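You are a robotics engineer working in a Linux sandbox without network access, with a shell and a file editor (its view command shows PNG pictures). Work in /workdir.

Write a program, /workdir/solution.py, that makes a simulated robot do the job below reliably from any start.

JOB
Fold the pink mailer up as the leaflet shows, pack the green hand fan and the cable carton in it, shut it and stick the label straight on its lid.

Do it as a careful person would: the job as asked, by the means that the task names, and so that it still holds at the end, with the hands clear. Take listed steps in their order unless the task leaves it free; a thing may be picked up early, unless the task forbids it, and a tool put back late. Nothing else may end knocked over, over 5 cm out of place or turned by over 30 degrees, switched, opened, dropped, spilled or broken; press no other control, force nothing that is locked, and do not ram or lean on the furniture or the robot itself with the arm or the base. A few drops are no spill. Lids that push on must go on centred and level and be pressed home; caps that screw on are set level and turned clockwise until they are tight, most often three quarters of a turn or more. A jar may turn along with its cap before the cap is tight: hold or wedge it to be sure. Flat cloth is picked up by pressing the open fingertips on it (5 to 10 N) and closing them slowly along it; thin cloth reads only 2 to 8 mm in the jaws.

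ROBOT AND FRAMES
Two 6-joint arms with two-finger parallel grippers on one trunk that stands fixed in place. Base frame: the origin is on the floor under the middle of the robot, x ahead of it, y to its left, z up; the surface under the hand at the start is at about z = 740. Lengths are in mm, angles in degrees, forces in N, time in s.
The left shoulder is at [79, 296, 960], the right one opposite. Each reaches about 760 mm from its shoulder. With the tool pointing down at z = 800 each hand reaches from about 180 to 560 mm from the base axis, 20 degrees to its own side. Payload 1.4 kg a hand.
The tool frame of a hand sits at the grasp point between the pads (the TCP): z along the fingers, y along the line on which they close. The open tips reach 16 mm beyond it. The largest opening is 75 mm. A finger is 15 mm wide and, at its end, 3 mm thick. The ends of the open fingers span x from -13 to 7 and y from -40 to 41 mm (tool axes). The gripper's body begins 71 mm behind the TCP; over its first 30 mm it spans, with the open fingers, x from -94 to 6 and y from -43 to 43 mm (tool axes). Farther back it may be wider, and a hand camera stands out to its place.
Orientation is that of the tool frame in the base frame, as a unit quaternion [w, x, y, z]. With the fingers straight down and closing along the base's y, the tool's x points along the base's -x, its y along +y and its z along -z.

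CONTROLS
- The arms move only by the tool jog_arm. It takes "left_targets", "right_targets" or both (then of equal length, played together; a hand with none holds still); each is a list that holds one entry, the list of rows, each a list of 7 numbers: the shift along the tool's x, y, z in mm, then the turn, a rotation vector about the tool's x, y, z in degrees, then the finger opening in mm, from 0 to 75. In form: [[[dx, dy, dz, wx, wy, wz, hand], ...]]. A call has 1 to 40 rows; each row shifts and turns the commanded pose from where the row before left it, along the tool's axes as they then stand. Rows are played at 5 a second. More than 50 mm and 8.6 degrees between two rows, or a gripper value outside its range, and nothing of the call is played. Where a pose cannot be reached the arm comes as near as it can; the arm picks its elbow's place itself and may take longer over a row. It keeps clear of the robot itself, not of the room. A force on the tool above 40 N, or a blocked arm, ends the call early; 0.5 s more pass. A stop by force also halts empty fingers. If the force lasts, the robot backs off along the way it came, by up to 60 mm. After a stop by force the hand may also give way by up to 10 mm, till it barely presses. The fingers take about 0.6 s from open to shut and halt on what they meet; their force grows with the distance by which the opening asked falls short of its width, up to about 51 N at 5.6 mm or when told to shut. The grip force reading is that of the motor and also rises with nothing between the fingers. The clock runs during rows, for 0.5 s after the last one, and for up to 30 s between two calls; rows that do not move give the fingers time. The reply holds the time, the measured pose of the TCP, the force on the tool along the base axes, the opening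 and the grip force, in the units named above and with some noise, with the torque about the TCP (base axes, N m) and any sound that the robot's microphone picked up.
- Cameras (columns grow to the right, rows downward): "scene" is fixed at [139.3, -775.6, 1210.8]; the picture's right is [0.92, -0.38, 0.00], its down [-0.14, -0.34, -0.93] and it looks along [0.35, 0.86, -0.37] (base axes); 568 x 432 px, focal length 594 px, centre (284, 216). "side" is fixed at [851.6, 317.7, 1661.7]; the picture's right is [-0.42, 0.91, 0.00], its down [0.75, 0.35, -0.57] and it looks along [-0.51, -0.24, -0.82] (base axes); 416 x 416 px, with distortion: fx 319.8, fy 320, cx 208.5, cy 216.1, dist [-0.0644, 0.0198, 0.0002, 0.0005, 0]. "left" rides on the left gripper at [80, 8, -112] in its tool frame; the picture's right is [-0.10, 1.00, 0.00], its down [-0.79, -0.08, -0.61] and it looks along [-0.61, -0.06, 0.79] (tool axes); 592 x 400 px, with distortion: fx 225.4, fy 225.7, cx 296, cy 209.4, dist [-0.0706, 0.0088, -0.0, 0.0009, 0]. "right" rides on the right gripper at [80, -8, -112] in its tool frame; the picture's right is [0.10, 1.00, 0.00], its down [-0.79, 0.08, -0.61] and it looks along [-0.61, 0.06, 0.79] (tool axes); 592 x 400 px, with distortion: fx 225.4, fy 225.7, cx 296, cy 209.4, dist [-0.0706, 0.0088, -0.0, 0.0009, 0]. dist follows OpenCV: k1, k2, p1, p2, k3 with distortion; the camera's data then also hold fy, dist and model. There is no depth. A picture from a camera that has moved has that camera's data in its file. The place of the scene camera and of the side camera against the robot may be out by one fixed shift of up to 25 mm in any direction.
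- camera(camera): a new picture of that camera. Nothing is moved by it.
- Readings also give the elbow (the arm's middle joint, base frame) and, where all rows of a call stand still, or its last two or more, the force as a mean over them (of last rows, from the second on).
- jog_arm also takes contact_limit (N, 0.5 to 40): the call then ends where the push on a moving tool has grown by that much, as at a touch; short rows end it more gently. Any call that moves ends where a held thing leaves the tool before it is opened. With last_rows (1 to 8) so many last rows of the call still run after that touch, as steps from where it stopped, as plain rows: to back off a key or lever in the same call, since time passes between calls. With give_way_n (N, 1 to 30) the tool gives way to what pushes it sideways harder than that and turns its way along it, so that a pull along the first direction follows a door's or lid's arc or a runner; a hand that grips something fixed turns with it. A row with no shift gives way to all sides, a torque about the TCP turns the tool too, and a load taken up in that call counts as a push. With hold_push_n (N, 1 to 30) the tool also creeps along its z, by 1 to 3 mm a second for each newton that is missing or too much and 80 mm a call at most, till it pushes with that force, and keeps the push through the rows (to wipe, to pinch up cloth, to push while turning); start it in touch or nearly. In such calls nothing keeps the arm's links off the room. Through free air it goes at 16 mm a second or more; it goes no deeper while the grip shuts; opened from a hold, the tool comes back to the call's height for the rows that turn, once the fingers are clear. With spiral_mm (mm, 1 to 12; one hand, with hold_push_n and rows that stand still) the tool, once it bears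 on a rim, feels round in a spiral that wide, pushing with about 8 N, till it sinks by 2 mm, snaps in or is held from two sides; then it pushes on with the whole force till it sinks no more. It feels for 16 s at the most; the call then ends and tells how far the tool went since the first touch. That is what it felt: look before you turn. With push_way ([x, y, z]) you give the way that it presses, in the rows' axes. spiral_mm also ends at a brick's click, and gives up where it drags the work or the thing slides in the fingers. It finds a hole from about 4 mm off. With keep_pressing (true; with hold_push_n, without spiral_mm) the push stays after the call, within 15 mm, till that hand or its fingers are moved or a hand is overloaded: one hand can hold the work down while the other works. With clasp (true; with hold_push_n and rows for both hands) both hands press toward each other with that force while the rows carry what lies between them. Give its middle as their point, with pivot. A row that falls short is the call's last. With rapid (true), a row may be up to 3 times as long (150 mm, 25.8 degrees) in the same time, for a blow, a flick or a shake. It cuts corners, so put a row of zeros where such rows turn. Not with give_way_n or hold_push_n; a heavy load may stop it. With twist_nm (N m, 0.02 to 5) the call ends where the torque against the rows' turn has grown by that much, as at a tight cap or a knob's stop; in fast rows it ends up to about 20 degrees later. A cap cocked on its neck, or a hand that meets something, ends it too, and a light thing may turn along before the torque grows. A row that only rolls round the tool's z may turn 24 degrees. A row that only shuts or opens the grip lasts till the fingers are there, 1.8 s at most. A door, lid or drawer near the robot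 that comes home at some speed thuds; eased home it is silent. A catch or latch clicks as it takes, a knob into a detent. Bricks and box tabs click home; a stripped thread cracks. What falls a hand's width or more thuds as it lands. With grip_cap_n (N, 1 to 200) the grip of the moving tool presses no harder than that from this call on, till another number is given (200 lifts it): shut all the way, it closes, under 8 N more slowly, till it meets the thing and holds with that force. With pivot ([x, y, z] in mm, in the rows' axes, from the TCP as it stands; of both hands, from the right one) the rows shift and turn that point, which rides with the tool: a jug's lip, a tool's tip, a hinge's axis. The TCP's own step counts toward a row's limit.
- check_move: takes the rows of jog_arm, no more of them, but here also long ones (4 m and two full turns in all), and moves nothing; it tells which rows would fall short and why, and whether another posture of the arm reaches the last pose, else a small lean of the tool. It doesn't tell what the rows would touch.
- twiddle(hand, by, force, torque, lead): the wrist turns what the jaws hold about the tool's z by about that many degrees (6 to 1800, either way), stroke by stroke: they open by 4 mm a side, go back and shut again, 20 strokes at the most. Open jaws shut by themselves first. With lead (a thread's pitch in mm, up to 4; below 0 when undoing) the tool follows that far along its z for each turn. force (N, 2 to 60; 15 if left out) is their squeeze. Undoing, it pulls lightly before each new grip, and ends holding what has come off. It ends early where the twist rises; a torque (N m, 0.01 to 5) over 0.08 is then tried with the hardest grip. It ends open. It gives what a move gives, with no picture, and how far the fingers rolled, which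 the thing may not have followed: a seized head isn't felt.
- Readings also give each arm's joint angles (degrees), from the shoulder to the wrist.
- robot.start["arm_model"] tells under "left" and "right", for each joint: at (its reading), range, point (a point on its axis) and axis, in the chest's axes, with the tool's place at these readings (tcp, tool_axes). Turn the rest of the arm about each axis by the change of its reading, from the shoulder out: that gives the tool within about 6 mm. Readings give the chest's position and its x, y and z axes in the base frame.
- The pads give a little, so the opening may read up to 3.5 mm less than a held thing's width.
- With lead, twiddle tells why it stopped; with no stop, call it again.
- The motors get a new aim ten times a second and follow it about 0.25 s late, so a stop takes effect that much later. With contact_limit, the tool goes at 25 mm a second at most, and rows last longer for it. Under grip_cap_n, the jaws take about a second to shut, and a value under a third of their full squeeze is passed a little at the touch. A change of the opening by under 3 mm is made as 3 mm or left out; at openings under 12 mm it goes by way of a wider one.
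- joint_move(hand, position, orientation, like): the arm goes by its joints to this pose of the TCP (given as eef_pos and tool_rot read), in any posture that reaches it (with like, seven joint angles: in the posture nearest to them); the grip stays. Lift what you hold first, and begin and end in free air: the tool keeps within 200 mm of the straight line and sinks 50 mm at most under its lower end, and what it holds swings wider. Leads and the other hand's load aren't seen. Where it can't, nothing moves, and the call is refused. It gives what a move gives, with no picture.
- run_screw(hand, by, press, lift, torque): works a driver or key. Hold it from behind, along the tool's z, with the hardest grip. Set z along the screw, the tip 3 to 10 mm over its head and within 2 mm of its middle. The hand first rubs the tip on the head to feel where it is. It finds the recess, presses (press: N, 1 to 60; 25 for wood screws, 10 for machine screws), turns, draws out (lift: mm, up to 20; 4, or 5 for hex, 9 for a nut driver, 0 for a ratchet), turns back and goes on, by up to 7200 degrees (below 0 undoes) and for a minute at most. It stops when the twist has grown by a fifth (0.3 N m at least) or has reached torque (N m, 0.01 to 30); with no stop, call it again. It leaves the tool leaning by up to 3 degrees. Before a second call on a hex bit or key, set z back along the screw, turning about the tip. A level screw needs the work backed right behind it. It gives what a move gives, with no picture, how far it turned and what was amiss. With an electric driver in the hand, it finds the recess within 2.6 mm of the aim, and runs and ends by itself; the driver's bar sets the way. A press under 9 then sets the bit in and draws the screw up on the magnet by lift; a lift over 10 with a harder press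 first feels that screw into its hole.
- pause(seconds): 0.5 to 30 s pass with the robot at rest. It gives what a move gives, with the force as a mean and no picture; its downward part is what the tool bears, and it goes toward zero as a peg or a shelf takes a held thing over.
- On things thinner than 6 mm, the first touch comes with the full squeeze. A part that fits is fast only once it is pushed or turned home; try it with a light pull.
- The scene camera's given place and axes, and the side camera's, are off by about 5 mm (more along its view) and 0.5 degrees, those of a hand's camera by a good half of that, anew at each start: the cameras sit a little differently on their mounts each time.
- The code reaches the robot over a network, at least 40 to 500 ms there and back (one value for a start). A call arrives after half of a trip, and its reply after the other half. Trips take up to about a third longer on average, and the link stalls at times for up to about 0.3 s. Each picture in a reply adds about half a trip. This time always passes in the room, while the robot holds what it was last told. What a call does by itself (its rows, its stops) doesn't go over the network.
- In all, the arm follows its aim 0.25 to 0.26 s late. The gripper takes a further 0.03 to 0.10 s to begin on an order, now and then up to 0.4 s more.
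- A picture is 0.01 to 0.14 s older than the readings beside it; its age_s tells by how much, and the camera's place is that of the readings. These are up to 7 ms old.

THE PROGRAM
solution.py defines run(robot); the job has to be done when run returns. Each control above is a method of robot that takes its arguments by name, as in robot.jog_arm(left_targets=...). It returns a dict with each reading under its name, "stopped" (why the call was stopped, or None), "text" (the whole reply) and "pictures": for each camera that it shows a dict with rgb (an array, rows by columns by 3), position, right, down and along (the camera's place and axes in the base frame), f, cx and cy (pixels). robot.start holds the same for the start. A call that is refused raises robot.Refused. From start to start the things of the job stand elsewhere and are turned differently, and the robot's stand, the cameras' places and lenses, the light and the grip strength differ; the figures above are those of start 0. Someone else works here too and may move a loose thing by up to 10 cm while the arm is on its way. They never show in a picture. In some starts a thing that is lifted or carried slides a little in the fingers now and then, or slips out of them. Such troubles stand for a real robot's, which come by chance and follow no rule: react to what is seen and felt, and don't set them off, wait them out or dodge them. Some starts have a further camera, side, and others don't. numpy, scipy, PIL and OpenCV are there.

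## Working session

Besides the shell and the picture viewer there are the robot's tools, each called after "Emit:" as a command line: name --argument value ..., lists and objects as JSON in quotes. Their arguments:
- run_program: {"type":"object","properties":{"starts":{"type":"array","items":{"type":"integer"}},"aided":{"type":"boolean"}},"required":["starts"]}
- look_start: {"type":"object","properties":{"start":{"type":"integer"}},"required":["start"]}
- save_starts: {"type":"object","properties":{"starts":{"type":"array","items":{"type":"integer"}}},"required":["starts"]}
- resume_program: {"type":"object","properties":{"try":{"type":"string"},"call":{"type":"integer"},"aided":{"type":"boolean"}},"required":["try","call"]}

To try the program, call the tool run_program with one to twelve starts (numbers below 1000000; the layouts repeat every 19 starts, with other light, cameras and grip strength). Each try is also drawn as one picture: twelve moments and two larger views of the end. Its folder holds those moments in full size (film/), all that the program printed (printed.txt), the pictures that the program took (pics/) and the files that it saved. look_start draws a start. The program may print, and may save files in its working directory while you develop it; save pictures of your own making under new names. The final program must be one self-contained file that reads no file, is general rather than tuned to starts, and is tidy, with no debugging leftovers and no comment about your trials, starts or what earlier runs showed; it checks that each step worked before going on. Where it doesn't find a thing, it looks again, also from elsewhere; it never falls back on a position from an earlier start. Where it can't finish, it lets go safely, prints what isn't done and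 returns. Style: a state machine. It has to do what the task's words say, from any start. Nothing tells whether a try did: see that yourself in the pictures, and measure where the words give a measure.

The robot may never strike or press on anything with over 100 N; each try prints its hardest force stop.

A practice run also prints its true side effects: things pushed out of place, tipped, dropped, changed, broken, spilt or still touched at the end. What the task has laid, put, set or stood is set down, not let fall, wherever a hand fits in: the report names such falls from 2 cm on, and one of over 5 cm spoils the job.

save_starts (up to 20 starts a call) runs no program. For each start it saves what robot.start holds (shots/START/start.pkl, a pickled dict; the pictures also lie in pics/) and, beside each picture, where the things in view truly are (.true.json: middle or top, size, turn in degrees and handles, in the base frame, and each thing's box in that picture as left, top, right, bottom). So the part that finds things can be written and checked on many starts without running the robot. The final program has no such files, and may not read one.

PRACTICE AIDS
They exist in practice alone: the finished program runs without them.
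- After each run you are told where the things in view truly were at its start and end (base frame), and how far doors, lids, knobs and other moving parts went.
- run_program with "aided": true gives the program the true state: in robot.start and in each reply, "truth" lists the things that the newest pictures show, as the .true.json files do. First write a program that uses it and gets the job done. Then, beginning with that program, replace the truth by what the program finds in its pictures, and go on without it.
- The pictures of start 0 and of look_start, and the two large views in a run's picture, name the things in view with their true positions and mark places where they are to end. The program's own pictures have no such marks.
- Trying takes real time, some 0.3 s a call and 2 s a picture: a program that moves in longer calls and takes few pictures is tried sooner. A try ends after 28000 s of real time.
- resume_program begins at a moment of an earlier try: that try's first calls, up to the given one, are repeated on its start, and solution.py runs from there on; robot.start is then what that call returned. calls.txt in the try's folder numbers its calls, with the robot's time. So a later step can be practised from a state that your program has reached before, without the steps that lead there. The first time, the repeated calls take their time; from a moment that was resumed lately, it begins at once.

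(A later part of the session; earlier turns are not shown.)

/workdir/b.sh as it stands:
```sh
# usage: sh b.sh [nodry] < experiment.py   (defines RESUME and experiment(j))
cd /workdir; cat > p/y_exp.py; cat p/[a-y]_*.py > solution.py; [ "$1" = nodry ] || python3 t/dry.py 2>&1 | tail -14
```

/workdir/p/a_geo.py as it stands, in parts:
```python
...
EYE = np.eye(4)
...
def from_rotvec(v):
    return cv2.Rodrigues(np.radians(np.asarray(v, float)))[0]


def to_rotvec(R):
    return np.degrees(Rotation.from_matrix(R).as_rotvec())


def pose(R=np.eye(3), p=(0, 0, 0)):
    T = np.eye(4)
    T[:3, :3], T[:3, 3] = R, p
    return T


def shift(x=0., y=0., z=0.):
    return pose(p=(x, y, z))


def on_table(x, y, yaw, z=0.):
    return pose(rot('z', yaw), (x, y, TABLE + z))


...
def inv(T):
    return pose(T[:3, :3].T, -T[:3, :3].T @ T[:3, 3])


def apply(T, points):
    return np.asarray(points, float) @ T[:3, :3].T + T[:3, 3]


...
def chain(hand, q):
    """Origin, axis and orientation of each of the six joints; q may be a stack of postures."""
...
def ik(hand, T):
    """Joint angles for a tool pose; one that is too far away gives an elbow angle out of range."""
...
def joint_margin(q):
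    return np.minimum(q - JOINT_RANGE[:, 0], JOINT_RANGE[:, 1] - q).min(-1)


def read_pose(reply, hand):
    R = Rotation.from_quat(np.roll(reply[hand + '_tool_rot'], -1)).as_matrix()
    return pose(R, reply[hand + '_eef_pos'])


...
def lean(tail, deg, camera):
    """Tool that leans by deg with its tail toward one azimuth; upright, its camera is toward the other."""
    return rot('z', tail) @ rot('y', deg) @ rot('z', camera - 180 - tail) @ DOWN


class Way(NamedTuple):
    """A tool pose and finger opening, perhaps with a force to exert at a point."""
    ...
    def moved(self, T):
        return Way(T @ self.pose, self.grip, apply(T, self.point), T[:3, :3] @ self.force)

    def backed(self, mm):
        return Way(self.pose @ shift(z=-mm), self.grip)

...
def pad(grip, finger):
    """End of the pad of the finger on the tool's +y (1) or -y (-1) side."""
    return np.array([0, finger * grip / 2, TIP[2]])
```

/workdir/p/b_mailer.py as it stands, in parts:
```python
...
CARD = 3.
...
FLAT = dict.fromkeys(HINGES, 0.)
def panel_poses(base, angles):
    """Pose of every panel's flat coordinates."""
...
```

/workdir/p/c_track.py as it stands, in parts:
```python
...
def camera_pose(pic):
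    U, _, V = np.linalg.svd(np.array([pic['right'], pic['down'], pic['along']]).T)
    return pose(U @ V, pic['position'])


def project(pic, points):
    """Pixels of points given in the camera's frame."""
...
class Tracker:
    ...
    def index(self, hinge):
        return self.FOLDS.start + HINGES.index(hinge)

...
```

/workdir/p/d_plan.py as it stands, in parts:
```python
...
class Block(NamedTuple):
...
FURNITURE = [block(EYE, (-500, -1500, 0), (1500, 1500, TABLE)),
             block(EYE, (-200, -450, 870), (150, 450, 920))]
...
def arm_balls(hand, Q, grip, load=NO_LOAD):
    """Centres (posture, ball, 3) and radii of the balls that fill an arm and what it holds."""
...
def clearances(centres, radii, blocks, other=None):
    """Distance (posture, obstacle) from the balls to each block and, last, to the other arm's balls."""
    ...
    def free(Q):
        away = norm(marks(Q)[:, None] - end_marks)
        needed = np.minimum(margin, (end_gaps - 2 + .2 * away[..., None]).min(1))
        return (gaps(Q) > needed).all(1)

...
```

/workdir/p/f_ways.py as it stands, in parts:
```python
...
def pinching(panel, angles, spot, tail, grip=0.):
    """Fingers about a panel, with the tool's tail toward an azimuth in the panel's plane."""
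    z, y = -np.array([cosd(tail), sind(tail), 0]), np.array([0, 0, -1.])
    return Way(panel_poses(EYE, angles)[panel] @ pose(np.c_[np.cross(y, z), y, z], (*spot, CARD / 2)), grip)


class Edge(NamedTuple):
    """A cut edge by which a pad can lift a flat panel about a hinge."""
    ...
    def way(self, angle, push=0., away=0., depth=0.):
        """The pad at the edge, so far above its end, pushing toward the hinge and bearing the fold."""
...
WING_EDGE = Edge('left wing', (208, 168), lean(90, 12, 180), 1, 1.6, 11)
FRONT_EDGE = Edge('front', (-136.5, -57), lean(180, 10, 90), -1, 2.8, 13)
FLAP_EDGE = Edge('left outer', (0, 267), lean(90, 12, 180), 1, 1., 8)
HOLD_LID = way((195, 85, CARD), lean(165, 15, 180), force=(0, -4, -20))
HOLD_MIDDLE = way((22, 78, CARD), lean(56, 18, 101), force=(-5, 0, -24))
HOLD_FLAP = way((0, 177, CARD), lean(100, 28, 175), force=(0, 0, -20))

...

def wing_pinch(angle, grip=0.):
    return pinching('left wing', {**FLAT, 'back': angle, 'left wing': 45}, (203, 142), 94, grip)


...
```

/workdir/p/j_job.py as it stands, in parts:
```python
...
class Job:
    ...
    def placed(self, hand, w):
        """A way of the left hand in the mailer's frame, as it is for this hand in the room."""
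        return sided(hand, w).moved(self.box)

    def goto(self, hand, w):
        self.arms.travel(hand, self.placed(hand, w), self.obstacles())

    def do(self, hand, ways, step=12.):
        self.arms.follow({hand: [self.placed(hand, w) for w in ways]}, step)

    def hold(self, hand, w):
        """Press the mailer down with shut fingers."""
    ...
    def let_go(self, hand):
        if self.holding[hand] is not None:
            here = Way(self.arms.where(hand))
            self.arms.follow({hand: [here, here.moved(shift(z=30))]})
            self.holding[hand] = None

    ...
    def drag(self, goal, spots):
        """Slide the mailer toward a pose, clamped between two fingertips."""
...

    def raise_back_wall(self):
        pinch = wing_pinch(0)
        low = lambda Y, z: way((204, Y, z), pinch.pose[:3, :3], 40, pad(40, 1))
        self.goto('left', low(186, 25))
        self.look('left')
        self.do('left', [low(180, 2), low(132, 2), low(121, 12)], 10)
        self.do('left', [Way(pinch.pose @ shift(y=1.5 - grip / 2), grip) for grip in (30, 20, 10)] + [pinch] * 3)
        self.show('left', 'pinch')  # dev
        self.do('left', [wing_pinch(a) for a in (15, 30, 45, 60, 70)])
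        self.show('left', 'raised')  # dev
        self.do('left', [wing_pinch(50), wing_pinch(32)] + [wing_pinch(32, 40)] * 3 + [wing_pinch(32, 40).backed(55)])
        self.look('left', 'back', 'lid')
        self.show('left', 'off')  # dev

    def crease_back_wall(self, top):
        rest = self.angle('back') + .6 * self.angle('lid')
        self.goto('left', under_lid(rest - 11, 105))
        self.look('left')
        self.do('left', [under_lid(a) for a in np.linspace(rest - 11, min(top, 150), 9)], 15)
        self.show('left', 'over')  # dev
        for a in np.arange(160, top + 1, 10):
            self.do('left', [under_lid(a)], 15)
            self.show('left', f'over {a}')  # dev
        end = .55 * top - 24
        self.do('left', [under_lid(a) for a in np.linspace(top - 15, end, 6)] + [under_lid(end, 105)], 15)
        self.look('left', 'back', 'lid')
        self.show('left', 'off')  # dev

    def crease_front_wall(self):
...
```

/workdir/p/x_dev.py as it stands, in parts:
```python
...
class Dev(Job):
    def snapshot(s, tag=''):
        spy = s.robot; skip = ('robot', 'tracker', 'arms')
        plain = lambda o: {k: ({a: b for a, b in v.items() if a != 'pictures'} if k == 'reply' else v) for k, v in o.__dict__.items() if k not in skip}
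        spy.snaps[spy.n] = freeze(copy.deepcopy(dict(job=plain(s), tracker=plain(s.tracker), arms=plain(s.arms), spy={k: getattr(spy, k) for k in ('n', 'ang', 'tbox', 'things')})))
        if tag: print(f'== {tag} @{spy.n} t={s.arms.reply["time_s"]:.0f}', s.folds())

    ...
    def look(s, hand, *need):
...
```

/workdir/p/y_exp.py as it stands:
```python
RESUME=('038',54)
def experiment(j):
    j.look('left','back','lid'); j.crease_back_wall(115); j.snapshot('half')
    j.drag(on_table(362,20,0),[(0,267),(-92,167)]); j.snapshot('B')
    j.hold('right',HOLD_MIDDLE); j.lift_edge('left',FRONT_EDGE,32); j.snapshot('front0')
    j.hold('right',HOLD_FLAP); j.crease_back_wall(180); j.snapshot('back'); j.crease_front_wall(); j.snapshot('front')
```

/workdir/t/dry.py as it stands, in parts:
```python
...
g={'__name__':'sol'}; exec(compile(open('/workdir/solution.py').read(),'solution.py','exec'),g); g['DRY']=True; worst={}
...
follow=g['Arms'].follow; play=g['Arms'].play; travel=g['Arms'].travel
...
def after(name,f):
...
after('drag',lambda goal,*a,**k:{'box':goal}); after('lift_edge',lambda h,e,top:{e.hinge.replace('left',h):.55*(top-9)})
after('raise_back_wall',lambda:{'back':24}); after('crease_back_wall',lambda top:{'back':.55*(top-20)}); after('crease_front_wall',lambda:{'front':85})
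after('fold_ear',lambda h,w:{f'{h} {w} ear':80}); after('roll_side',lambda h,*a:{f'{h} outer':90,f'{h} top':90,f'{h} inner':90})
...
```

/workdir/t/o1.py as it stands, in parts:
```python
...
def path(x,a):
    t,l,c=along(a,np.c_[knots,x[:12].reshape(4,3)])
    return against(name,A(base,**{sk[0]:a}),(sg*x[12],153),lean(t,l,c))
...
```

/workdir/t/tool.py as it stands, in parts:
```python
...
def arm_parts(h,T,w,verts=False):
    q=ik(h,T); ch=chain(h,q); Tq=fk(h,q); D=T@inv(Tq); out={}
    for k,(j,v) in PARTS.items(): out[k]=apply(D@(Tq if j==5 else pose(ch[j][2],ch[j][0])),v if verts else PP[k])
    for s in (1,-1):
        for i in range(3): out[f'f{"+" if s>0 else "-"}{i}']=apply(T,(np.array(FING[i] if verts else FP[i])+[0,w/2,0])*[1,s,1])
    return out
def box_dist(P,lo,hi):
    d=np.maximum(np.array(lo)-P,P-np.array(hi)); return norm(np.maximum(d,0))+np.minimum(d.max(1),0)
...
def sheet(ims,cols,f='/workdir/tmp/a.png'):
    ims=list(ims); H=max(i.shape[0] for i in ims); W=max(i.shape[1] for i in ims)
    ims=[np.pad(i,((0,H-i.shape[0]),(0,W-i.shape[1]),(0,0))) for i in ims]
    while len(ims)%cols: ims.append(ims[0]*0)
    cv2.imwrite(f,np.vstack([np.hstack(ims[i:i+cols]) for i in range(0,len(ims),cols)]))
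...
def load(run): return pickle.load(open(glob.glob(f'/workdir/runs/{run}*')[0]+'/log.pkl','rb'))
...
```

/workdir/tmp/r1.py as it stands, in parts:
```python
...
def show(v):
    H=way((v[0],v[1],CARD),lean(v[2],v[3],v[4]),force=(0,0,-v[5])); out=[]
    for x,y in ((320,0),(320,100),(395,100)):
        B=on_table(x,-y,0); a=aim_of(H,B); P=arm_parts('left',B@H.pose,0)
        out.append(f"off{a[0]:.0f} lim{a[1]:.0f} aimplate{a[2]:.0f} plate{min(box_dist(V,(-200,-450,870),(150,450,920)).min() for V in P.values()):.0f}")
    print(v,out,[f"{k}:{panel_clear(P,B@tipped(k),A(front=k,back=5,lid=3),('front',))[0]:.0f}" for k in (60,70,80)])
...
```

```bash
cd /workdir; python3 - <<'E'
import re
f='p/f_ways.py'; s=open(f).read()
s=s.replace('''def wing_pinch(angle, grip=0.):
    return pinching('left wing', {**FLAT, 'back': angle, 'left wing': 45}, (203, 142), 94, grip)
''','''def wing_pinch(front=0., back=0., grip=0.):
    """The wing swivels in a light grip while the lid swings up, with the front wall flat on the table."""
    tail = np.interp(front + back, [0, 20, 40, 60, 80, 100, 110], [104, 100, 90, 77, 63, 53, 49])
    tipped = inv(panel_poses(EYE, {**FLAT, 'front': front})['front'])
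    return pinching('left wing', {**FLAT, 'back': back, 'left wing': 45}, (205, 153), tail, grip).moved(tipped)
''')
s=s.replace('''HOLD_MIDDLE = way((22, 78, CARD), lean(56, 18, 101), force=(-5, 0, -24))
''','''HOLD_FRONT = way((-94, 50, CARD), lean(180, 4, 90), force=(0, 0, -16))
''').replace('''FRONT_EDGE = Edge('front', (-136.5, -57), lean(180, 10, 90), -1, 2.8, 13)
''','')
open(f,'w').write(s)
f='p/j_job.py'; s=open(f).read()
s=s.replace('''    def do(self, hand, ways, step=12.):
        self.arms.follow({hand: [self.placed(hand, w) for w in ways]}, step)''','''    def do(self, hand, ways, step=12., **options):
        self.arms.follow({hand: [self.placed(hand, w) for w in ways]}, step, **options)''')
a=s.index('    def raise_back_wall'); b=s.index('    def crease_back_wall')
s=s[:a]+'''    def pinch_wing(self):
        pinch = wing_pinch()
        low = lambda Y, z: way((205, Y, z), pinch.pose[:3, :3], 40, pad(40, 1))
        self.goto('left', low(186, 25))
        self.look('left')
        self.do('left', [low(180, 3), low(140, 3), low(128, 20)], 10)
        self.do('left', [Way(pinch.pose @ shift(y=1.5 - grip / 2), grip) for grip in (30, 20, 10)] + [pinch] * 8, grip_cap_n=8)
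        self.show('left', 'pinch')  # dev

    def raise_front_wall(self):
        self.do('left', [wing_pinch(front=a) for a in (10, 20, 30, 40)])
        self.show('left', 'raised')  # dev
        self.do('left', [wing_pinch(front=a) for a in (50, 60, 68, 74)])
        self.show('left', 'raised')  # dev
        self.do('left', [wing_pinch(front=a) for a in (60, 50, 40, 33)])
        self.let_go('right')
        self.do('left', [wing_pinch(front=a) for a in (20, 10, 3)])
        self.show('left', 'down')  # dev

    def raise_back_wall(self):
        self.do('left', [wing_pinch(back=a) for a in (10, 20, 30, 40, 50, 60)])
        self.show('left', 'raised')  # dev
        self.do('left', [wing_pinch(back=a) for a in (70, 80, 90, 100, 108)])
        self.show('left', 'raised')  # dev
        self.do('left', [wing_pinch(back=a) for a in (95, 80, 65, 50)])
        self.do('left', [wing_pinch(back=50, grip=40)] * 3 + [wing_pinch(back=50, grip=40).backed(45)], grip_cap_n=200)
        self.look('left', 'back', 'lid')
        self.show('left', 'off')  # dev

'''+s[b:]
open(f,'w').write(s)
f='t/dry.py'; s=open(f).read()
s=s.replace("after('raise_back_wall',lambda:{'back':24})","after('raise_back_wall',lambda:{'back':50}); after('raise_front_wall',lambda:{'front':32})")
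open(f,'w').write(s)
E
sh b.sh <<'E'
RESUME=('038',44)
def experiment(j):
    j.hold('right',HOLD_FRONT); j.pinch_wing(); j.raise_front_wall(); j.hold('right',HOLD_FLAP); j.raise_back_wall(); j.snapshot('half')
    j.drag(on_table(352,20,0),[(0,267)]); j.snapshot('B')
    j.hold('right',HOLD_FLAP); j.crease_back_wall(175); j.snapshot('back'); j.crease_front_wall(); j.snapshot('front')
E
```

```text
ease [[51, 48]]
lag [array([0., 0.]), array([0., 0.])]  box[328, 9, 742, -1, 0]
dry done, t=102
'raise_back_wall' lim 2 l [ 29. -22. 173. -39.  79. -15.]
```

Emit:
resume_program --try "runs/038_start2" --call 44 --aided true

```text
start 2: the program ran to its end; ended at 91 s after 3 calls; force stops 0; side effects: mb front is still touched; picture: runs/042_start2/film.png
truly, at the start (base frame, mm): pink mailer middle [318.0, -10.0, 741.0], turned -92.0 degrees; green hand fan middle [248.0, 391.0, 761.0], turned -166.0 degrees; pink mailer inside top [322.0, -10.0, 743.0], turned -92.0 degrees; cable carton middle [532.0, 304.0, 749.0], turned -173.0 degrees; label middle [503.0, -377.0, 815.0], turned -97.0 degrees; pink mailer left inner wall middle [325.0, 222.0, 741.0], turned to 0.0 degrees (shut 90.0, open 0.0); pink mailer left wall top middle [324.0, 182.0, 741.0], turned to 0.0 degrees (shut 90.0, open 0.0); pink mailer left outer wall middle [322.0, 141.0, 741.0], turned to 0.0 degrees (shut 90.0, open 0.0); pink mailer left back ear middle [420.0, 125.0, 741.0], turned to 0.0 degrees (shut 90.0, open 0.0); pink mailer right front ear middle [216.0, -144.0, 741.0], turned to -0.0 degrees (shut 90.0, open 0.0); pink mailer right outer wall middle [313.0, -160.0, 741.0], turned to -0.0 degrees (shut 90.0, open 0.0); pink mailer left front ear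 middle [224.0, 131.0, 741.0], turned to -0.0 degrees (shut 90.0, open 0.0); pink mailer front wall middle [219.0, -7.0, 741.0], turned to 0.0 degrees (shut 90.0, open 0.0); pink mailer right wall top middle [312.0, -201.0, 741.0], turned to 0.0 degrees (shut 90.0, open 0.0); pink mailer right back ear middle [412.0, -150.0, 741.0], turned to 0.0 degrees (shut 90.0, open 0.0); pink mailer right inner wall middle [311.0, -242.0, 741.0], turned to 0.0 degrees (shut 90.0, open 0.0)
truly, at the end (base frame, mm): pink mailer middle [328.0, 9.0, 742.0], turned -91.0 degrees; green hand fan middle [248.0, 391.0, 761.0], turned -166.0 degrees; pink mailer inside top [332.0, 9.0, 743.0], turned -91.0 degrees; cable carton middle [532.0, 304.0, 749.0], turned -173.0 degrees; label middle [503.0, -377.0, 815.0], turned -97.0 degrees; pink mailer front wall middle [229.0, 10.0, 741.0], turned to 0.0 degrees (shut 90.0, open 0.0); pink mailer left lid wing middle [526.0, 134.0, 752.0], turned to 22.5 degrees (shut 90.0, open 0.0); pink mailer right front ear middle [228.0, -127.0, 741.0], turned to 0.0 degrees (shut 90.0, open 0.0); pink mailer left back ear middle [428.0, 145.0, 742.0], turned to 0.0 degrees (shut 90.0, open 0.0); pink mailer right outer wall middle [326.0, -142.0, 742.0], turned to 0.0 degrees (shut 90.0, open 0.0); pink mailer right wall top middle [325.0, -183.0, 742.0], turned to -0.2 degrees (shut 90.0, open 0.0); pink mailer lid middle [525.0, 6.0, 742.0], turned to -0.0 degrees (shut 90.0, open 0.0); pink mailer left front ear middle [233.0, 148.0, 742.0], turned to 0.0 degrees (shut 90.0, open 0.0); pink mailer tuck flap middle [618.0, 5.0, 742.0], turned to 0.1 degrees (shut 90.0, open 0.0); pink mailer back wall middle [427.0, 8.0, 742.0], turned to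 -0.0 degrees (shut 90.0, open 0.0); pink mailer right inner wall middle [325.0, -223.0, 742.0], turned to 0.1 degrees (shut 90.0, open 0.0)
truly, parts that move: pink mailer left inner wall turns from 90 (shut) to 0 (open) degrees: 0 at the start, 0 to 0.1 on the way, 0.1 at the end; pink mailer left wall top turns from 90 (shut) to 0 (open) degrees: 0 at the start, -0.1 to 0 on the way, -0.1 at the end; pink mailer left outer wall turns from 90 (shut) to 0 (open) degrees: 0 at the start, 0 to 0 on the way, 0 at the end; pink mailer left back ear turns from 90 (shut) to 0 (open) degrees: 0 at the start, 0 to 0 on the way, 0 at the end; pink mailer right front ear turns from 90 (shut) to 0 (open) degrees: -0 at the start, -0 to -0 on the way, 0 at the end; pink mailer right outer wall turns from 90 (shut) to 0 (open) degrees: -0 at the start, -0 to -0 on the way, 0 at the end; pink mailer left front ear turns from 90 (shut) to 0 (open) degrees: -0 at the start, -0 to -0 on the way, 0 at the end; pink mailer front wall turns from 90 (shut) to 0 (open) degrees: 0 at the start, 0 to 0 on the way, 0 at the end
  NOTE 47 ["right hand out of reach, approached as far as the arm can: row 7 (row 7: the arm would meet the robot's body; short by 8.0 mm and 1.0 degrees)"]
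TROUBLE 47 the move was stopped: out of reach ['experiment', 'hold', 'do', 'follow', 'play']
== end @47 t=91 Lwin=22 box[328, 9, 742, -1, 0]
```

```bash
cd /workdir; cat > tmp/r1.py <<'E'
import sys; sys.path.insert(0,'/workdir/t')
from tool import *
L=load('042'); l=L[-1]; print(l['r']['text'][:1500])
T=L[-2]['aim']['right']
for i,r in enumerate(l['rows']['right_targets'][0]):
    T=T@pose(from_rotvec(r[3:6]),r[:3]); P=arm_parts('right',T,0); q=ik('right',T)
    print(i+1,T[:3,3].round(),q.round(),sorted((round(box_dist(V,(-200,-450,870),(150,450,920)).min()),k) for k,V in P.items())[:3], chain('right',q)[-1][0].round())
print(l['x'][21:42])
E
python3 tmp/r1.py
```

```text
time_s: 91.3
left_eef_pos: [538.7, 165.7, 812.8]
left_tool_rot: [0.02, -0.009, 0.989, -0.147]
left_ft_force: [1.1, 0.2, 0.1]
left_wrist_torque: [0.02, -0.01, 0.03]
left_width: 49.9
left_grasp_force: 0.1
left_joint angles: [9.4, 67.6, 0.0, 39.3, 67.8, 73.8, 11.1]
left_elbow: [319.9, 257.0, 1060.9]
right_eef_pos: [224.1, -20.8, 760.3]
right_tool_rot: [-0.059, 0.719, -0.693, 0.008]
right_ft_force: [1.1, 1.2, 10.7]
right_wrist_torque: [-0.04, 0.06, -0.05]
right_width: 0.0
right_grasp_force: 40.2
right_joint angles: [64.7, 32.2, 0.0, 117.6, 24.2, 93.0, -27.6]
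right_elbow: [129.0, -155.2, 1183.1]
right hand out of reach, approached as far as the arm can: row 7 (row 7: the arm would meet the robot's body; short by 8.0 mm and 1.0 degrees)
right joints allow a turn about the tool's z of: [20.0, 0.0]
chest position: [-0.0, 0.2, 960.0]
chest axes: [[1.0, 0.0, 0.0001], [0.0, 1.0, 0.0], [-0.0001, 0.0, 1.0]]
1 [227. -21. 778.] [ 65.  30. 116.  28.  94. -28.] [(21, 'rail'), (33, 'barrel'), (47, 'cam')] [209.  12. 946.]
2 [227. -21. 769.] [ 65.  31. 117.  26.  94. -28.] [(26, 'rail'), (32, 'barrel'), (47, 'cam')] [208.  12. 937.]
3 [227. -21. 761.] [ 65.  32. 117.  24.  94. -28.] [(31, 'barrel'), (33, 'rail'), (46, 'cam')] [208.  12. 928.]
4 [222. -25. 755.] [ 65.  33. 118.  24.  93. -28.] [(29, 'barrel'), (36, 'rail'), (45, 'cam')] [207.  10. 922.]
5 [218. -29. 749.] [ 65.  34. 118.  24.  92. -28.] [(28, 'barrel'), (40, 'rail'), (41, 'pitch')] [206.   7. 916.]
6 [214. -33. 743.] [ 65.  35. 119.  24.  91. -27.] [(26, 'barrel'), (37, 'pitch'), (41, 'cam')] [205.   5. 910.]
7 [209. -37. 737.] [ 65.  36. 119.  24.  91. -27.] [(26, 'barrel'), (32, 'pitch'), (39, 'cam')] [204.   3. 904.]
[-0.1 -0.  -0.1  4.1 -0.6  3.1 -0.1 -0.  -0.1  0.7 -1.9 -0.9  9.2  1.7 -4.8  0.1 -0.9  0.   0.1  0.6  0.9]
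```

```bash
cd /workdir; sh b.sh nodry <<'E'
RESUME=None
def experiment(j):
    robot=j.robot.robot; rng=np.random.default_rng(1); out=[]
    h='left'; T0=read_pose(robot.start,h)
    def rows(Ts):
        A=T0; R=[]
        for T in Ts:
            D=inv(A)@T; R.append([*map(float,D[:3,3]),*map(float,to_rotvec(D[:3,:3])),0.]); A=T
        return [R]
    n=0
    while n<260:
        R=lean(rng.uniform(60,240),rng.uniform(0,55),rng.uniform(60,230)); y=rng.uniform(-60,330); z=rng.uniform(700,900)
        Ts=[pose(R,(x,y,z)) for x in np.arange(420,60,-4.)]
        Q=np.array([ik(h,T) for T in Ts]); g=clearances(*arm_balls(h,Q,0),FURNITURE[1:])[:,0]
        if not (g<-15).any(): continue
        b=np.argmax(g<-15); a=max(0,b-25)
        if g[a]<55 or joint_margin(Q[a:b+1]).min()<3: continue
        up=pose(R,(Ts[a][0,3]+30,y,max(z,860)))
        if joint_margin(ik(h,up))<3: continue
        way_=[up,Ts[a]]+Ts[a+1:b+1]
        try: r=robot.check_move(left_targets=rows(way_))
        except robot.Refused as e: print('refused',e); break
        if n<3: print({k:v for k,v in r.items() if k!='pictures'})
        out.append((way_,r['text'])); n+=1
    pickle.dump(out,open('probe.pkl','wb'))
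E
```

```text
(no output)
```

Emit:
run_program --starts '[2]' --aided true

```text
start 2: the program ran to its end; ended at 83 s after 260 calls; force stops 0; side effects: none; picture: runs/043_start2/film.png
truly, at the start (base frame, mm): pink mailer middle [318.0, -10.0, 741.0], turned -92.0 degrees; green hand fan middle [248.0, 391.0, 761.0], turned -166.0 degrees; pink mailer inside top [322.0, -10.0, 743.0], turned -92.0 degrees; cable carton middle [532.0, 304.0, 749.0], turned -173.0 degrees; label middle [503.0, -377.0, 815.0], turned -97.0 degrees; pink mailer left inner wall middle [325.0, 222.0, 741.0], turned to 0.0 degrees (shut 90.0, open 0.0); pink mailer left wall top middle [324.0, 182.0, 741.0], turned to 0.0 degrees (shut 90.0, open 0.0); pink mailer left outer wall middle [322.0, 141.0, 741.0], turned to 0.0 degrees (shut 90.0, open 0.0); pink mailer left back ear middle [420.0, 125.0, 741.0], turned to 0.0 degrees (shut 90.0, open 0.0); pink mailer right front ear middle [216.0, -144.0, 741.0], turned to -0.0 degrees (shut 90.0, open 0.0); pink mailer right outer wall middle [313.0, -160.0, 741.0], turned to -0.0 degrees (shut 90.0, open 0.0); pink mailer left front ear middle [224.0, 131.0, 741.0], turned to -0.0 degrees (shut 90.0, open 0.0); pink mailer front wall middle [219.0, -7.0, 741.0], turned to 0.0 degrees (shut 90.0, open 0.0); pink mailer right wall top middle [312.0, -201.0, 741.0], turned to 0.0 degrees (shut 90.0, open 0.0); pink mailer right back ear middle [412.0, -150.0, 741.0], turned to 0.0 degrees (shut 90.0, open 0.0); pink mailer right inner wall middle [311.0, -242.0, 741.0], turned to 0.0 degrees (shut 90.0, open 0.0)
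truly, at the end (base frame, mm): pink mailer middle [318.0, -10.0, 741.0], turned -92.0 degrees; green hand fan middle [248.0, 391.0, 761.0], turned -166.0 degrees; pink mailer inside top [322.0, -10.0, 743.0], turned -92.0 degrees; cable carton middle [532.0, 304.0, 749.0], turned -173.0 degrees; label middle [503.0, -377.0, 815.0], turned -97.0 degrees; pink mailer left inner wall middle [325.0, 222.0, 741.0], turned to 0.0 degrees (shut 90.0, open 0.0); pink mailer left wall top middle [324.0, 182.0, 741.0], turned to 0.0 degrees (shut 90.0, open 0.0); pink mailer left outer wall middle [322.0, 141.0, 741.0], turned to 0.0 degrees (shut 90.0, open 0.0); pink mailer right front ear middle [216.0, -144.0, 741.0], turned to -0.0 degrees (shut 90.0, open 0.0); pink mailer left back ear middle [420.0, 125.0, 741.0], turned to 0.0 degrees (shut 90.0, open 0.0); pink mailer right outer wall middle [313.0, -160.0, 741.0], turned to -0.0 degrees (shut 90.0, open 0.0); pink mailer left front ear middle [224.0, 131.0, 741.0], turned to -0.0 degrees (shut 90.0, open 0.0); pink mailer front wall middle [219.0, -7.0, 741.0], turned to 0.0 degrees (shut 90.0, open 0.0); pink mailer right wall top middle [312.0, -201.0, 741.0], turned to 0.0 degrees (shut 90.0, open 0.0); pink mailer right back ear middle [412.0, -150.0, 741.0], turned to 0.0 degrees (shut 90.0, open 0.0); pink mailer right inner wall middle [311.0, -242.0, 741.0], turned to 0.0 degrees (shut 90.0, open 0.0)
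truly, parts that move: pink mailer left inner wall turns from 90 (shut) to 0 (open) degrees: 0 at the start, 0 to 0 on the way, 0 at the end; pink mailer left wall top turns from 90 (shut) to 0 (open) degrees: 0 at the start, 0 to 0 on the way, 0 at the end; pink mailer left outer wall turns from 90 (shut) to 0 (open) degrees: 0 at the start, 0 to 0 on the way, 0 at the end; pink mailer left back ear turns from 90 (shut) to 0 (open) degrees: 0 at the start, 0 to 0 on the way, 0 at the end; pink mailer right front ear turns from 90 (shut) to 0 (open) degrees: -0 at the start, -0 to -0 on the way, -0 at the end; pink mailer right outer wall turns from 90 (shut) to 0 (open) degrees: -0 at the start, -0 to -0 on the way, -0 at the end; pink mailer left front ear turns from 90 (shut) to 0 (open) degrees: -0 at the start, -0 to -0 on the way, -0 at the end; pink mailer front wall turns from 90 (shut) to 0 (open) degrees: 0 at the start, 0 to 0 on the way, 0 at the end
op_z': [740.0, 758.0]}, {'name': 'label', 'centre': [503.0, -377.0, 815.0], 'size': [100.0, 100.0, 0.0], 'yaw': -97.0, 'tilt': 0, 'foot_top_z': [814.0, 816.0]}, {'name': 'pink mailer left inner wall', 'centre': [325.0, 222.0, 741.0], 'handles': [[326.0, 252.0, 741.0]], 'moves': 'turns', 'axis': [1.0, -0.03, 0.0], 'pivot': [324.0, 186.0, 741.0], 'now': 0.0, 'shut_open': [90.0, 0.0]}, {'name': 'pink mailer left wall top', 'centre': [324.0, 182.0, 741.0], 'moves': 'turns', 'axis': [1.0, -0.03, 0.0], 'pivot': [324.0, 179.0, 741.0], 'now': 0.0, 'shut_open': [90.0, 0.0]}, {'name': 'pink mailer left outer wall', 'centre': [322.0, 141.0, 741.0], 'moves': 'turns', 'axis': [1.0, -0.03, 0.0], 'pivot': [321.0, 104.0, 741.0], 'now': 0.0, 'shut_open': [90.0, 0.0]}, {'name': 'pink mailer right front ear', 'centre': [216.0, -144.0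, 741.0], 'handles': [[220.0, -166.0, 741.0]], 'moves': 'turns', 'axis': [-1.0, 0.03, 0.0], 'pivot': [215.0, -116.0, 741.0], 'now': -0.0, 'shut_open': [90.0, 0.0]}, {'name': 'pink mailer left back ear', 'centre': [420.0, 125.0, 741.0], 'handles': [[416.0, 147.0, 741.0]], 'moves': 'turns', 'axis': [1.0, -0.03, 0.0], 'pivot': [421.0, 97.0, 741.0], 'now': 0.0, 'shut_open': [90.0, 0.0]}, {'name': 'pink mailer right outer wall', 'centre': [313.0, -160.0, 741.0], 'moves': 'turns', 'axis': [-1.0, 0.03, 0.0], 'pivot': [315.0, -123.0, 741.0], 'now': -0.0, 'shut_open': [90.0, 0.0]}, {'name': 'pink mailer left front ear', 'centre': [224.0, 131.0, 741.0], 'handles': [[229.0, 153.0, 741.0]], 'moves': 'turns', 'axis': [1.0, -0.03, 0.0], 'pivot': [222.0, 103.0, 741.0], 'now': -0.0, 'shut_open': [90.0, 0.0]}, {'name': 'pink mailer front wall', 'centre': [219.0, -7.0, 741.0], 'moves': 'turns', 'axis': [0.03, 1.0, 0.0], 'pivot': [256.0, -8.0, 741.0], 'now': 0.0, 'shut_open': [90.0, 0.0]}, {'name': 'pink mailer right wall top', 'centre': [312.0, -201.0, 741.0], 'moves': 'turns', 'axis': [-1.0, 0.03, 0.0], 'pivot': [312.0, -198.0, 741.0], 'now': 0.0, 'shut_open': [90.0, 0.0]}, {'name': 'pink mailer right back ear', 'centre': [412.0, -150.0, 741.0], 'handles': [[407.0, -172.0, 741.0]], 'moves': 'turns', 'axis': [-1.0, 0.03, 0.0], 'pivot': [414.0, -122.0, 741.0], 'now': 0.0, 'shut_open': [90.0, 0.0]}, {'name': 'pink mailer right inner wall', 'centre': [311.0, -242.0, 741.0], 'handles': [[310.0, -271.0, 741.0]], 'moves': 'turns', 'axis': [-1.0, 0.03, 0.0], 'pivot': [312.0, -205.0, 741.0], 'now': 0.0, 'shut_open': [90.0, 0.0]}]}
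== end @0 t=0  box[318, -10, 741, -2, 0]
```

```bash
cd /workdir; cat > tmp/r1.py <<'E'
import sys; sys.path.insert(0,'/workdir/t')
from tool import *
D=pickle.load(open('/workdir/runs/043_start2/probe.pkl','rb'))
for w,t in D[:3]: print(len(w),'\n'.join(x for x in t.split('\n') if not x.startswith(('left_','right_','chest')))[:700])
E
python3 tmp/r1.py
```

```text
27 every row is in reach
27 left hand would fall short: row 20, 21, 22, 23, 24, 25, 26, 27 (row 20: the arm would meet the robot's body; short by 4.0 mm and 0.0 degrees; no clear posture reaches the last pose from here; it does with the tool turned by [12.0, 6.0, 7.0] degrees about the base axes)
27 left hand would fall short: row 21, 22, 23, 24, 25, 26, 27 (row 21: the arm would meet the robot's body; short by 6.0 mm and 0.0 degrees; no clear posture reaches the last pose from here)
```

```bash
cd /workdir; cat > tmp/r1.py <<'E'
import sys,re; sys.path.insert(0,'/workdir/t')
from tool import *
D=pickle.load(open('/workdir/runs/043_start2/probe.pkl','rb')); out=[]; free=[]
for w,t in D:
    m=re.search(r'\(row (\d+): ([^;]*); short by ([\d.]+) mm',t)
    if not m: free.append(w[-1]); continue
    n=int(m[1])
    if n<3: print('early',n,m[2]); continue
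    T=shift(x=min(float(m[3]),4)/2+ (0 if float(m[3])<=4 else 2))@w[n-1]; out.append(T)
    if 'body' not in m[2]: print(m[2])
pickle.dump((out,free),open('tmp/bound.pkl','wb'))
by={}
for T in out:
    P=arm_parts('left',T,0); g=sorted((box_dist(V,(-200,-450,870),(150,450,920)).min(),k) for k,V in P.items()); by.setdefault(g[0][1],[]).append(round(g[0][0]))
for k,v in by.items(): print(k,len(v),sorted(v))
by={}
for T in free:
    P=arm_parts('left',T,0); g=sorted((box_dist(V,(-200,-450,870),(150,450,920)).min(),k) for k,V in P.items()); by.setdefault(g[0][1],[]).append(round(g[0][0]))
for k,v in by.items(): print('free',k,len(v),sorted(v))
E
python3 tmp/r1.py
```

```text
early 1 the arm would meet the other arm
early 1 the arm would meet the other arm
early 1 the arm would meet the other arm
early 1 the arm would meet the other arm
early 1 the arm would meet the other arm
early 1 the arm would meet the other arm
early 1 the arm would meet the other arm
early 1 the arm would meet the other arm
early 2 the arm would meet the robot's body
early 1 the arm would meet the other arm
early 2 the arm would meet the robot's body
early 1 the arm would meet the other arm
early 1 the arm would meet the other arm
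early 1 the arm would meet the other arm
early 1 the arm would meet the other arm
early 1 the arm would meet the other arm
early 1 the arm would meet the other arm
early 1 the arm would meet the other arm
early 1 the arm would meet the other arm
early 1 the arm would meet the other arm
early 1 the arm would meet the other arm
early 1 the arm would meet the other arm
the arm would meet the other arm
early 1 the arm would meet the other arm
early 1 the arm would meet the other arm
early 1 the arm would meet the other arm
early 1 the arm would meet the other arm
early 2 the arm would meet the other arm
early 1 the arm would meet the other arm
early 1 the arm would meet the other arm
early 1 the arm would meet the other arm
early 1 the arm would meet the other arm
early 1 the arm would meet the other arm
early 1 the arm would meet the other arm
early 1 the arm would meet the other arm
early 1 the arm would meet the other arm
early 1 the arm would meet the other arm
early 1 the arm would meet the other arm
early 1 the arm would meet the other arm
early 1 the arm would meet the other arm
early 1 the arm would meet the other arm
early 1 the arm would meet the other arm
early 1 the arm would meet the other arm
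early 1 the arm would meet the other arm
early 1 the arm would meet the other arm
early 1 the arm would meet the other arm
early 1 the arm would meet the other arm
early 1 the arm would meet the other arm
early 1 the arm would meet the other arm
early 1 the arm would meet the other arm
early 1 the arm would meet the other arm
early 1 the arm would meet the other arm
early 2 the arm would meet the other arm
early 1 the arm would meet the other arm
early 2 the arm would meet the other arm
early 1 the arm would meet the other arm
early 1 the arm would meet the other arm
early 1 the arm would meet the other arm
early 1 the arm would meet the other arm
early 1 the arm would meet the other arm
early 1 the arm would meet the other arm
early 2 the arm would meet the other arm
early 1 the arm would meet the other arm
early 1 the arm would meet the other arm
early 1 the arm would meet the other arm
early 1 the arm would meet the other arm
early 1 the arm would meet the other arm
early 1 the arm would meet the other arm
early 1 the arm would meet the other arm
early 1 the arm would meet the other arm
early 1 the arm would meet the other arm
early 1 the arm would meet the other arm
early 1 the arm would meet the other arm
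early 1 the arm would meet the other arm
early 1 the arm would meet the other arm
early 1 the arm would meet the other arm
early 1 the arm would meet the other arm
early 1 the arm would meet the other arm
early 1 the arm would meet the other arm
early 1 the arm would meet the other arm
early 2 the arm would meet the other arm
early 1 the arm would meet the other arm
early 1 the arm would meet the other arm
early 1 the arm would meet the other arm
early 1 the arm would meet the other arm
early 1 the arm would meet the other arm
early 1 the arm would meet the other arm
cam 36 [-14, -10, -8, -5, -4, -3, -3, -3, -2, -1, -1, 0, 0, 0, 1, 2, 2, 2, 3, 3, 5, 6, 6, 7, 10, 11, 12, 12, 12, 13, 20, 31, 48, 53, 57, 62]
f-1 2 [0, 4]
rail 38 [-14, -8, -5, -4, 1, 1, 1, 3, 3, 4, 6, 6, 7, 10, 11, 12, 13, 13, 13, 14, 17, 18, 19, 23, 23, 23, 25, 26, 26, 27, 27, 29, 31, 34, 35, 36, 50, 55]
barrel 7 [-1, 12, 15, 15, 19, 26, 37]
pitch 19 [-5, 0, 0, 0, 1, 4, 6, 6, 10, 12, 15, 18, 21, 21, 22, 28, 28, 38, 48]
f+1 2 [-9, -5]
free pitch 8 [-18, -17, -16, -14, -14, -12, -11, -10]
free cam 55 [-20, -20, -19, -19, -19, -18, -18, -17, -17, -17, -17, -17, -17, -17, -16, -16, -16, -16, -16, -15, -15, -15, -15, -15, -15, -14, -14, -14, -14, -14, -14, -14, -14, -13, -13, -13, -13, -13, -12, -12, -12, -12, -12, -12, -12, -11, -11, -11, -10, -9, -9, -9, -9, -8, -7]
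free f+0 3 [-19, -19, -19]
free barrel 2 [-16, -10]
free rail 2 [-14, -12]
```

```bash
cd /workdir; cat > tmp/r1.py <<'E'
import sys,re; sys.path.insert(0,'/workdir/t')
from tool import *
out,free=pickle.load(open('tmp/bound.pkl','rb')); rows=[]
for T in out:
    P=arm_parts('left',T,0); q=ik('left',T); ch=chain('left',q); d=lambda V:box_dist(V,(-200,-450,870),(150,450,920)).min()
    g=sorted((d(V),k) for k,V in P.items() if k not in('cam','boom') and k[:2] not in ('f+','f-'))
    rows.append((g[0][0],g[0][1],ch[-1][0].round(),ch[3][0].round(),apply(T,(-44,0,-70)).round(),T[:3,3].round(),q.round()))
for r in sorted(rows,key=lambda r:-r[0])[::2]: print('%.0f'%r[0],*r[1:])
E
python3 tmp/r1.py
```

```text
107 rail [287. 304. 936.] [ 271.  304. 1008.] [306. 286. 844.] [278. 270. 768.] [ -1.  11. 149.   8.  79.   4.]
92 rail [282.  99. 922.] [267. 112. 993.] [297.  78. 830.] [268.  43. 760.] [ 42.  25. 133.   6.  87.  67.]
86 pitch [304. 197. 877.] [276. 209. 945.] [308. 129. 810.] [268.  70. 768.] [ 23.  31. 145. -20.  50.  48.]
82 rail [281. 274. 940.] [ 266.  276. 1013.] [297. 254. 848.] [268. 253. 770.] [  7.  10. 149.  10.  79. -13.]
71 barrel [224.  73. 986.] [ 208.   96. 1055.] [292.  89. 921.] [316.  85. 842.] [ 54.   9. 136.  13. 133.  72.]
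68 pitch [278. 136. 885.] [259. 150. 955.] [284.  94. 799.] [252.  39. 745.] [ 37.  30. 141. -11.  72.  77.]
67 rail [279. 127. 936.] [ 266.  137. 1009.] [283.  98. 845.] [248.  96. 770.] [ 38.  20. 137.  10.  78.  12.]
64 rail [248. 410. 984.] [ 253.  413. 1058.] [283. 341. 928.] [278. 300. 856.] [-30.   3. 142.  40.  36. -64.]
61 pitch [247. 146. 947.] [ 209.  178. 1003.] [305. 116. 876.] [314.  68. 810.] [ 39.  10. 154. -25.  98.  68.]
59 barrel [210. 181. 984.] [ 169.  214. 1037.] [280. 168. 920.] [308. 179. 843.] [ 38. -12. 162. -15. 110.  -2.]
54 pitch [283.  51. 867.] [250.  87. 924.] [317.  -2. 795.] [302. -53. 732.] [ 48.  41. 131. -33.  84.  63.]
48 pitch [282.  89. 801.] [243. 126. 854.] [304.  20. 739.] [282. -51. 702.] [ 44.  57. 134. -56.  69.  86.]
38 pitch [232. 108. 881.] [227. 113. 956.] [231.  95. 787.] [240. 127. 711.] [ 48.  30. 141.   4.  84. -55.]
37 rail [215. 259. 934.] [ 201.  263. 1007.] [236. 266. 841.] [236. 313. 772.] [ 15.  -0. 164.   6.  98. -56.]
36 rail [267. 117. 872.] [247. 135. 942.] [237.  47. 814.] [224.  21. 737.] [ 41.  34. 141. -16.  41. -61.]
34 rail [218. 113. 939.] [ 208.  125. 1012.] [227.  95. 846.] [232. 124. 768.] [ 50.  14. 145.  10.  87. -36.]
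32 rail [255. 163. 935.] [ 248.  168. 1009.] [246. 131. 845.] [212. 140. 770.] [ 35.  14. 145.  14.  71. -15.]
31 rail [240. 189. 923.] [231. 195. 997.] [235. 157. 833.] [242. 174. 752.] [ 32.  13. 152.   7.  72. -71.]
29 rail [225.  92. 960.] [ 203.  121. 1026.] [227.  38. 881.] [226.  35. 799.] [ 51.  10. 144.  -3.  70. -30.]
28 pitch [220.  75. 914.] [196. 109. 976.] [229.  19. 837.] [232.  14. 754.] [ 55.  23. 145. -21.  75. -23.]
27 rail [ 183.  224. 1063.] [ 182.  225. 1137.] [191. 234. 968.] [156. 226. 893.] [ 32. -28. 144.  62.  98.  53.]
27 rail [271. 372. 986.] [ 304.  383. 1052.] [246. 319. 910.] [196. 262. 877.] [-19.  11. 135.  62.  64.  11.]
26 rail [235. 208. 944.] [ 224.  213. 1018.] [234. 176. 854.] [246. 193. 774.] [ 28.   4. 154.  13.  73. -77.]
26 rail [215.  85. 962.] [ 197.  110. 1029.] [235.  52. 874.] [236.  65. 792.] [ 54.  11. 142.   3.  88. -15.]
25 rail [234. 325. 971.] [ 258.  329. 1042.] [222. 252. 910.] [214. 227. 832.] [  -8.    1.  149.   49.   43. -110.]
23 rail [214. 243. 976.] [ 206.  246. 1050.] [225. 244. 881.] [230. 288. 812.] [ 20. -11. 157.  28.  93. -64.]
23 rail [232. 233. 972.] [ 232.  233. 1046.] [230. 227. 876.] [240. 265. 804.] [ 21.  -3. 152.  31.  86. -83.]
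21 rail [ 186.  268. 1053.] [ 184.  269. 1127.] [190. 271. 957.] [152. 257. 885.] [ 14. -32. 149.  61.  92.  35.]
21 pitch [204. 191. 883.] [203. 192. 958.] [206. 190. 788.] [208. 232. 717.] [ 37.  23. 158.  -2.  90. -54.]
19 rail [220.  97. 982.] [ 220.   97. 1056.] [222. 100. 886.] [230. 145. 817.] [ 52.  10. 134.  36.  92. -46.]
18 pitch [230. 243. 865.] [205. 252. 935.] [228. 168. 806.] [230. 139. 729.] [ 18.  31. 163. -35.  41. -66.]
17 rail [ 229.   85. 1030.] [ 211.  108. 1099.] [213.  31. 953.] [202.  28. 871.] [ 52.   1. 132.  24.  61. -37.]
15 pitch [206. 218. 882.] [195. 224. 956.] [219. 208. 788.] [246. 240. 717.] [ 29.  22. 164. -15.  88. -84.]
15 barrel [191. 128. 933.] [164. 164. 991.] [221.  78. 857.] [242.  77. 777.] [ 53.  10. 159. -27.  86. -29.]
14 rail [193. 146. 965.] [ 167.  176. 1028.] [226. 108. 883.] [264. 119. 811.] [ 49.  -3. 158.  -6.  90. -56.]
13 rail [ 207.  330. 1045.] [ 229.  335. 1116.] [190. 285. 963.] [178. 291. 881.] [ -12.  -18.  144.   72.   65. -109.]
13 rail [223.  98. 980.] [ 223.   98. 1054.] [225.  99. 884.] [244. 140. 815.] [ 51.  11. 134.  35.  91. -62.]
12 barrel [202. 186. 909.] [183. 200. 979.] [247. 198. 825.] [262. 247. 761.] [ 39.  12. 162. -13. 114. -29.]
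12 pitch [256. 195. 883.] [204. 223. 930.] [311. 143. 825.] [316.  80. 772.] [ 28.  33. 161. -65.  78.  63.]
10 rail [ 219.  168. 1038.] [ 212.  174. 1112.] [218. 150. 944.] [204. 178. 867.] [ 40. -11. 140.  44.  81. -31.]
7 rail [233. 210. 980.] [ 222.  215. 1053.] [215. 151. 907.] [214. 139. 825.] [ 28.  -5. 151.  25.  51. -79.]
6 pitch [239. 195. 824.] [201. 218. 884.] [308. 223. 764.] [354. 286. 735.] [ 30.  50. 157. -64. 128. -75.]
6 pitch [227. 246. 871.] [190. 258. 934.] [252. 185. 801.] [234. 151. 728.] [ 18.  31. 167. -50.  58.   3.]
4 pitch [215. 159. 845.] [201. 172. 916.] [264. 182. 766.] [278. 237. 705.] [ 42.  38. 154. -27. 122. -20.]
3 barrel [174. 180. 939.] [ 162.  193. 1012.] [222. 198. 858.] [248. 253. 803.] [ 46.  -2. 163.   5. 119. -37.]
1 rail [211. 278. 996.] [ 211.  278. 1070.] [211. 276. 900.] [226. 316. 829.] [   8.  -17.  155.   42.   89. -101.]
1 pitch [244. 154. 840.] [197. 191. 884.] [312. 117. 783.] [336.  96. 707.] [ 38.  49. 155. -77.  98.  15.]
0 pitch [191. 146. 864.] [194. 144. 938.] [237. 190. 792.] [266. 261. 760.] [ 49.  31. 151.   0. 131. -39.]
0 rail [ 191.  146. 1003.] [ 163.  179. 1064.] [210.  91. 927.] [212.  83. 845.] [ 50. -13. 155.   3.  77. -16.]
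-1 barrel [189. 185. 892.] [169. 203. 962.] [240. 196. 812.] [264. 245. 750.] [ 42.  19. 166. -25. 116. -34.]
-5 rail [ 207.  177. 1000.] [ 203.  180. 1075.] [208. 167. 905.] [226. 200. 832.] [ 40.  -8. 148.  37.  86. -73.]
-8 rail [158. 118. 970.] [ 132.  167. 1019.] [206.  63. 908.] [266.  58. 850.] [ 62.  -4. 162. -27. 100. -60.]
```

```bash
cd /workdir; cat > tmp/r1.py <<'E'
import sys,re; sys.path.insert(0,'/workdir/t')
from tool import *
D=pickle.load(open('/workdir/runs/043_start2/probe.pkl','rb')); rows=[]
for w,t in D:
    m=re.search(r'\(row (\d+): ([^;]*); short by ([\d.]+) mm',t)
    if m and (int(m[1])<3 or 'body' not in m[2]): continue
    T=w[int(m[1])-1] if m else w[-1]
    P=arm_parts('left',T,0); d=lambda V:box_dist(V,(-200,-450,870),(150,450,920)).min()
    g=min(d(V) for k,V in P.items() if k not in('cam','boom') and k[:2] not in ('f+','f-'))
    rows.append((g,bool(m),m[3] if m else '',apply(T,(87,8,-121)).round(),round(d(P['cam'])),round(d(P['boom'])),ik('left',T).round()))
rows.sort(key=lambda r:-r[0])
for r in [r for r in rows if r[1]][:24]: print('%.0f'%r[0],*r[1:])
for r in [r for r in rows if not r[1]][::4]: print('%.0f'%r[0],*r[1:])
E
python3 tmp/r1.py
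```

```text
105 True 4.0 [165. 293. 865.] 0 21 [ -1.  11. 149.   8.  79.   4.]
88 True 6.0 [163.  41. 870.] -2 20 [ 43.  25. 134.   6.  87.  68.]
88 True 5.0 [162.  89. 873.] -5 20 [ 34.  27. 139.   3.  73.  60.]
87 True 4.0 [163. 147. 871.] -4 21 [ 27.  23. 139.  16.  87.  46.]
81 True 7.0 [173. 143. 861.] 8 31 [ 23.  31. 146. -21.  50.  48.]
79 True 6.0 [167. 274. 869.] 0 23 [-19.  26. 149.   4.  54.  22.]
79 True 6.0 [167. 316. 865.] -1 18 [  7.   9. 150.  10.  79. -13.]
68 True 7.0 [171.  39. 861.] 6 23 [ 55.   9. 136.  14. 133.  73.]
66 True 3.0 [167. 132. 867.] 1 20 [ 39.  -8. 152.  13. 128.  66.]
66 True 5.0 [174. 188. 798.] 56 69 [ 33.  20. 149.  -3. 132.  42.]
64 True 6.0 [166.  50. 870.] -2 23 [ 37.  30. 142. -11.  72.  77.]
63 True 5.0 [166. 178. 868.] -5 15 [ 39.  19. 138.  10.  78.  12.]
62 True 4.0 [176. 411. 864.] 0 21 [-31.   3. 142.  40.  36. -65.]
61 True 6.0 [ 128.  301. 1000.] 62 77 [  7. -16. 138.  52.  80.  -4.]
60 True 4.0 [172. 373. 858.] -3 22 [-12.  29. 133.  50.  46. -54.]
60 True 4.0 [173.  61. 865.] 11 27 [ 40.  10. 154. -25.  98.  68.]
58 True 3.0 [175. 128. 803.] 53 65 [ 42.  23. 144. -14. 107.  34.]
56 True 5.0 [172. 244. 865.] 0 16 [ 39. -13. 163. -14. 111.  -2.]
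52 True 4.0 [175.  -6. 798.] 47 66 [ 48.  41. 132. -34.  85.  63.]
52 True 5.0 [224. 450. 795.] 73 87 [ -17.   28.  143.   35.   66. -103.]
49 True 3.0 [261. 362. 846.] 83 82 [ 19.  15. 157.   7.  83. -80.]
46 True 4.0 [174.  -0. 794.] 56 74 [ 44.  57. 135. -57.  69.  87.]
45 True 6.0 [177. 194. 877.] -6 19 [ 53.  27. 131.  23.  95.  -7.]
35 True 3.0 [219. 270. 880.] 39 56 [ 47.  19. 147.  13.  98. -39.]
84 False  [151. 136. 886.] -15 5 [ 41.   9. 139.  12.  98.  35.]
80 False  [152. 162. 915.] -11 9 [ 30.   7. 139.  27.  94.  39.]
79 False  [150.  50. 911.] -17 4 [ 46.  -0. 147.  -7.  97.  65.]
78 False  [153. 321. 908.] -13 9 [ -7.  11. 143.  32.  60. -13.]
74 False  [151.  99. 910.] -17 5 [ 35.  -6. 155.  -7.  89.  62.]
69 False  [158. 296. 896.] -18 8 [ 18.  -4. 152.  14.  95.  -7.]
66 False  [153. 142. 888.] -16 8 [ 20.   9. 159. -12.  73.  60.]
61 False  [153.  42. 887.] -17 11 [ 43.  26. 129.  25.  88.  71.]
57 False  [160. 412. 906.] -18 5 [-27. -16. 148.  34.  51. -51.]
54 False  [159. 103. 875.] -12 8 [ 52.  33. 118.  26.  85.  21.]
52 False  [161. 153. 889.] -14 5 [ 53. -10. 151.  -7. 108.  13.]
40 False  [160. 352. 909.] -14 6 [  4. -10. 151.  30.  69. -34.]
27 False  [165. 230. 885.] -17 9 [ 43.  14. 141.  19.  85.  -7.]
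22 False  [165. 268. 881.] -17 9 [ 19.  -2. 149.  23.  37. -26.]
-1 False  [167. 377. 887.] -15 8 [-11. -12. 149.  57.  43. -83.]
-11 False  [246. 299. 775.] 112 80 [ 28.  30. 172. -65.  70. -51.]
-14 False  [205. 367. 823.] 50 64 [ 27.  38. 168. -45. 106. -60.]
-17 False  [136. 174. 756.] 89 68 [ 40.  37. 163. -66.  68.  18.]
```

```bash
cd /workdir; cat > tmp/r1.py <<'E'
import sys,re; sys.path.insert(0,'/workdir/t')
from tool import *
ims=[]
for s,cam in ((2,'side'),(6,'side'),(6,'scene'),(2,'scene')):
    pic=pickle.load(open(f'/workdir/shots/{s}/start.pkl','rb'))['pictures'][cam]; C=camera_pose(pic); k=1.6; im=cv2.resize(pic['rgb'][...,::-1],None,fx=k,fy=k,interpolation=cv2.INTER_CUBIC)
    im=np.uint8(255*(im/255.)**.6)
    for z,col in ((790,(0,0,255)),(850,(0,255,255)),(920,(255,255,0))):
        P=np.array([(150,y,z) for y in np.arange(-450,451,30)]); 
        for p in project(pic,apply(inv(C),P))*k: cv2.circle(im,(int(p[0]),int(p[1])),2,col,-1)
    ims.append(im[:620,:760])
sheet(ims,2)
E
python3 tmp/r1.py
```

```text
(no output)
```

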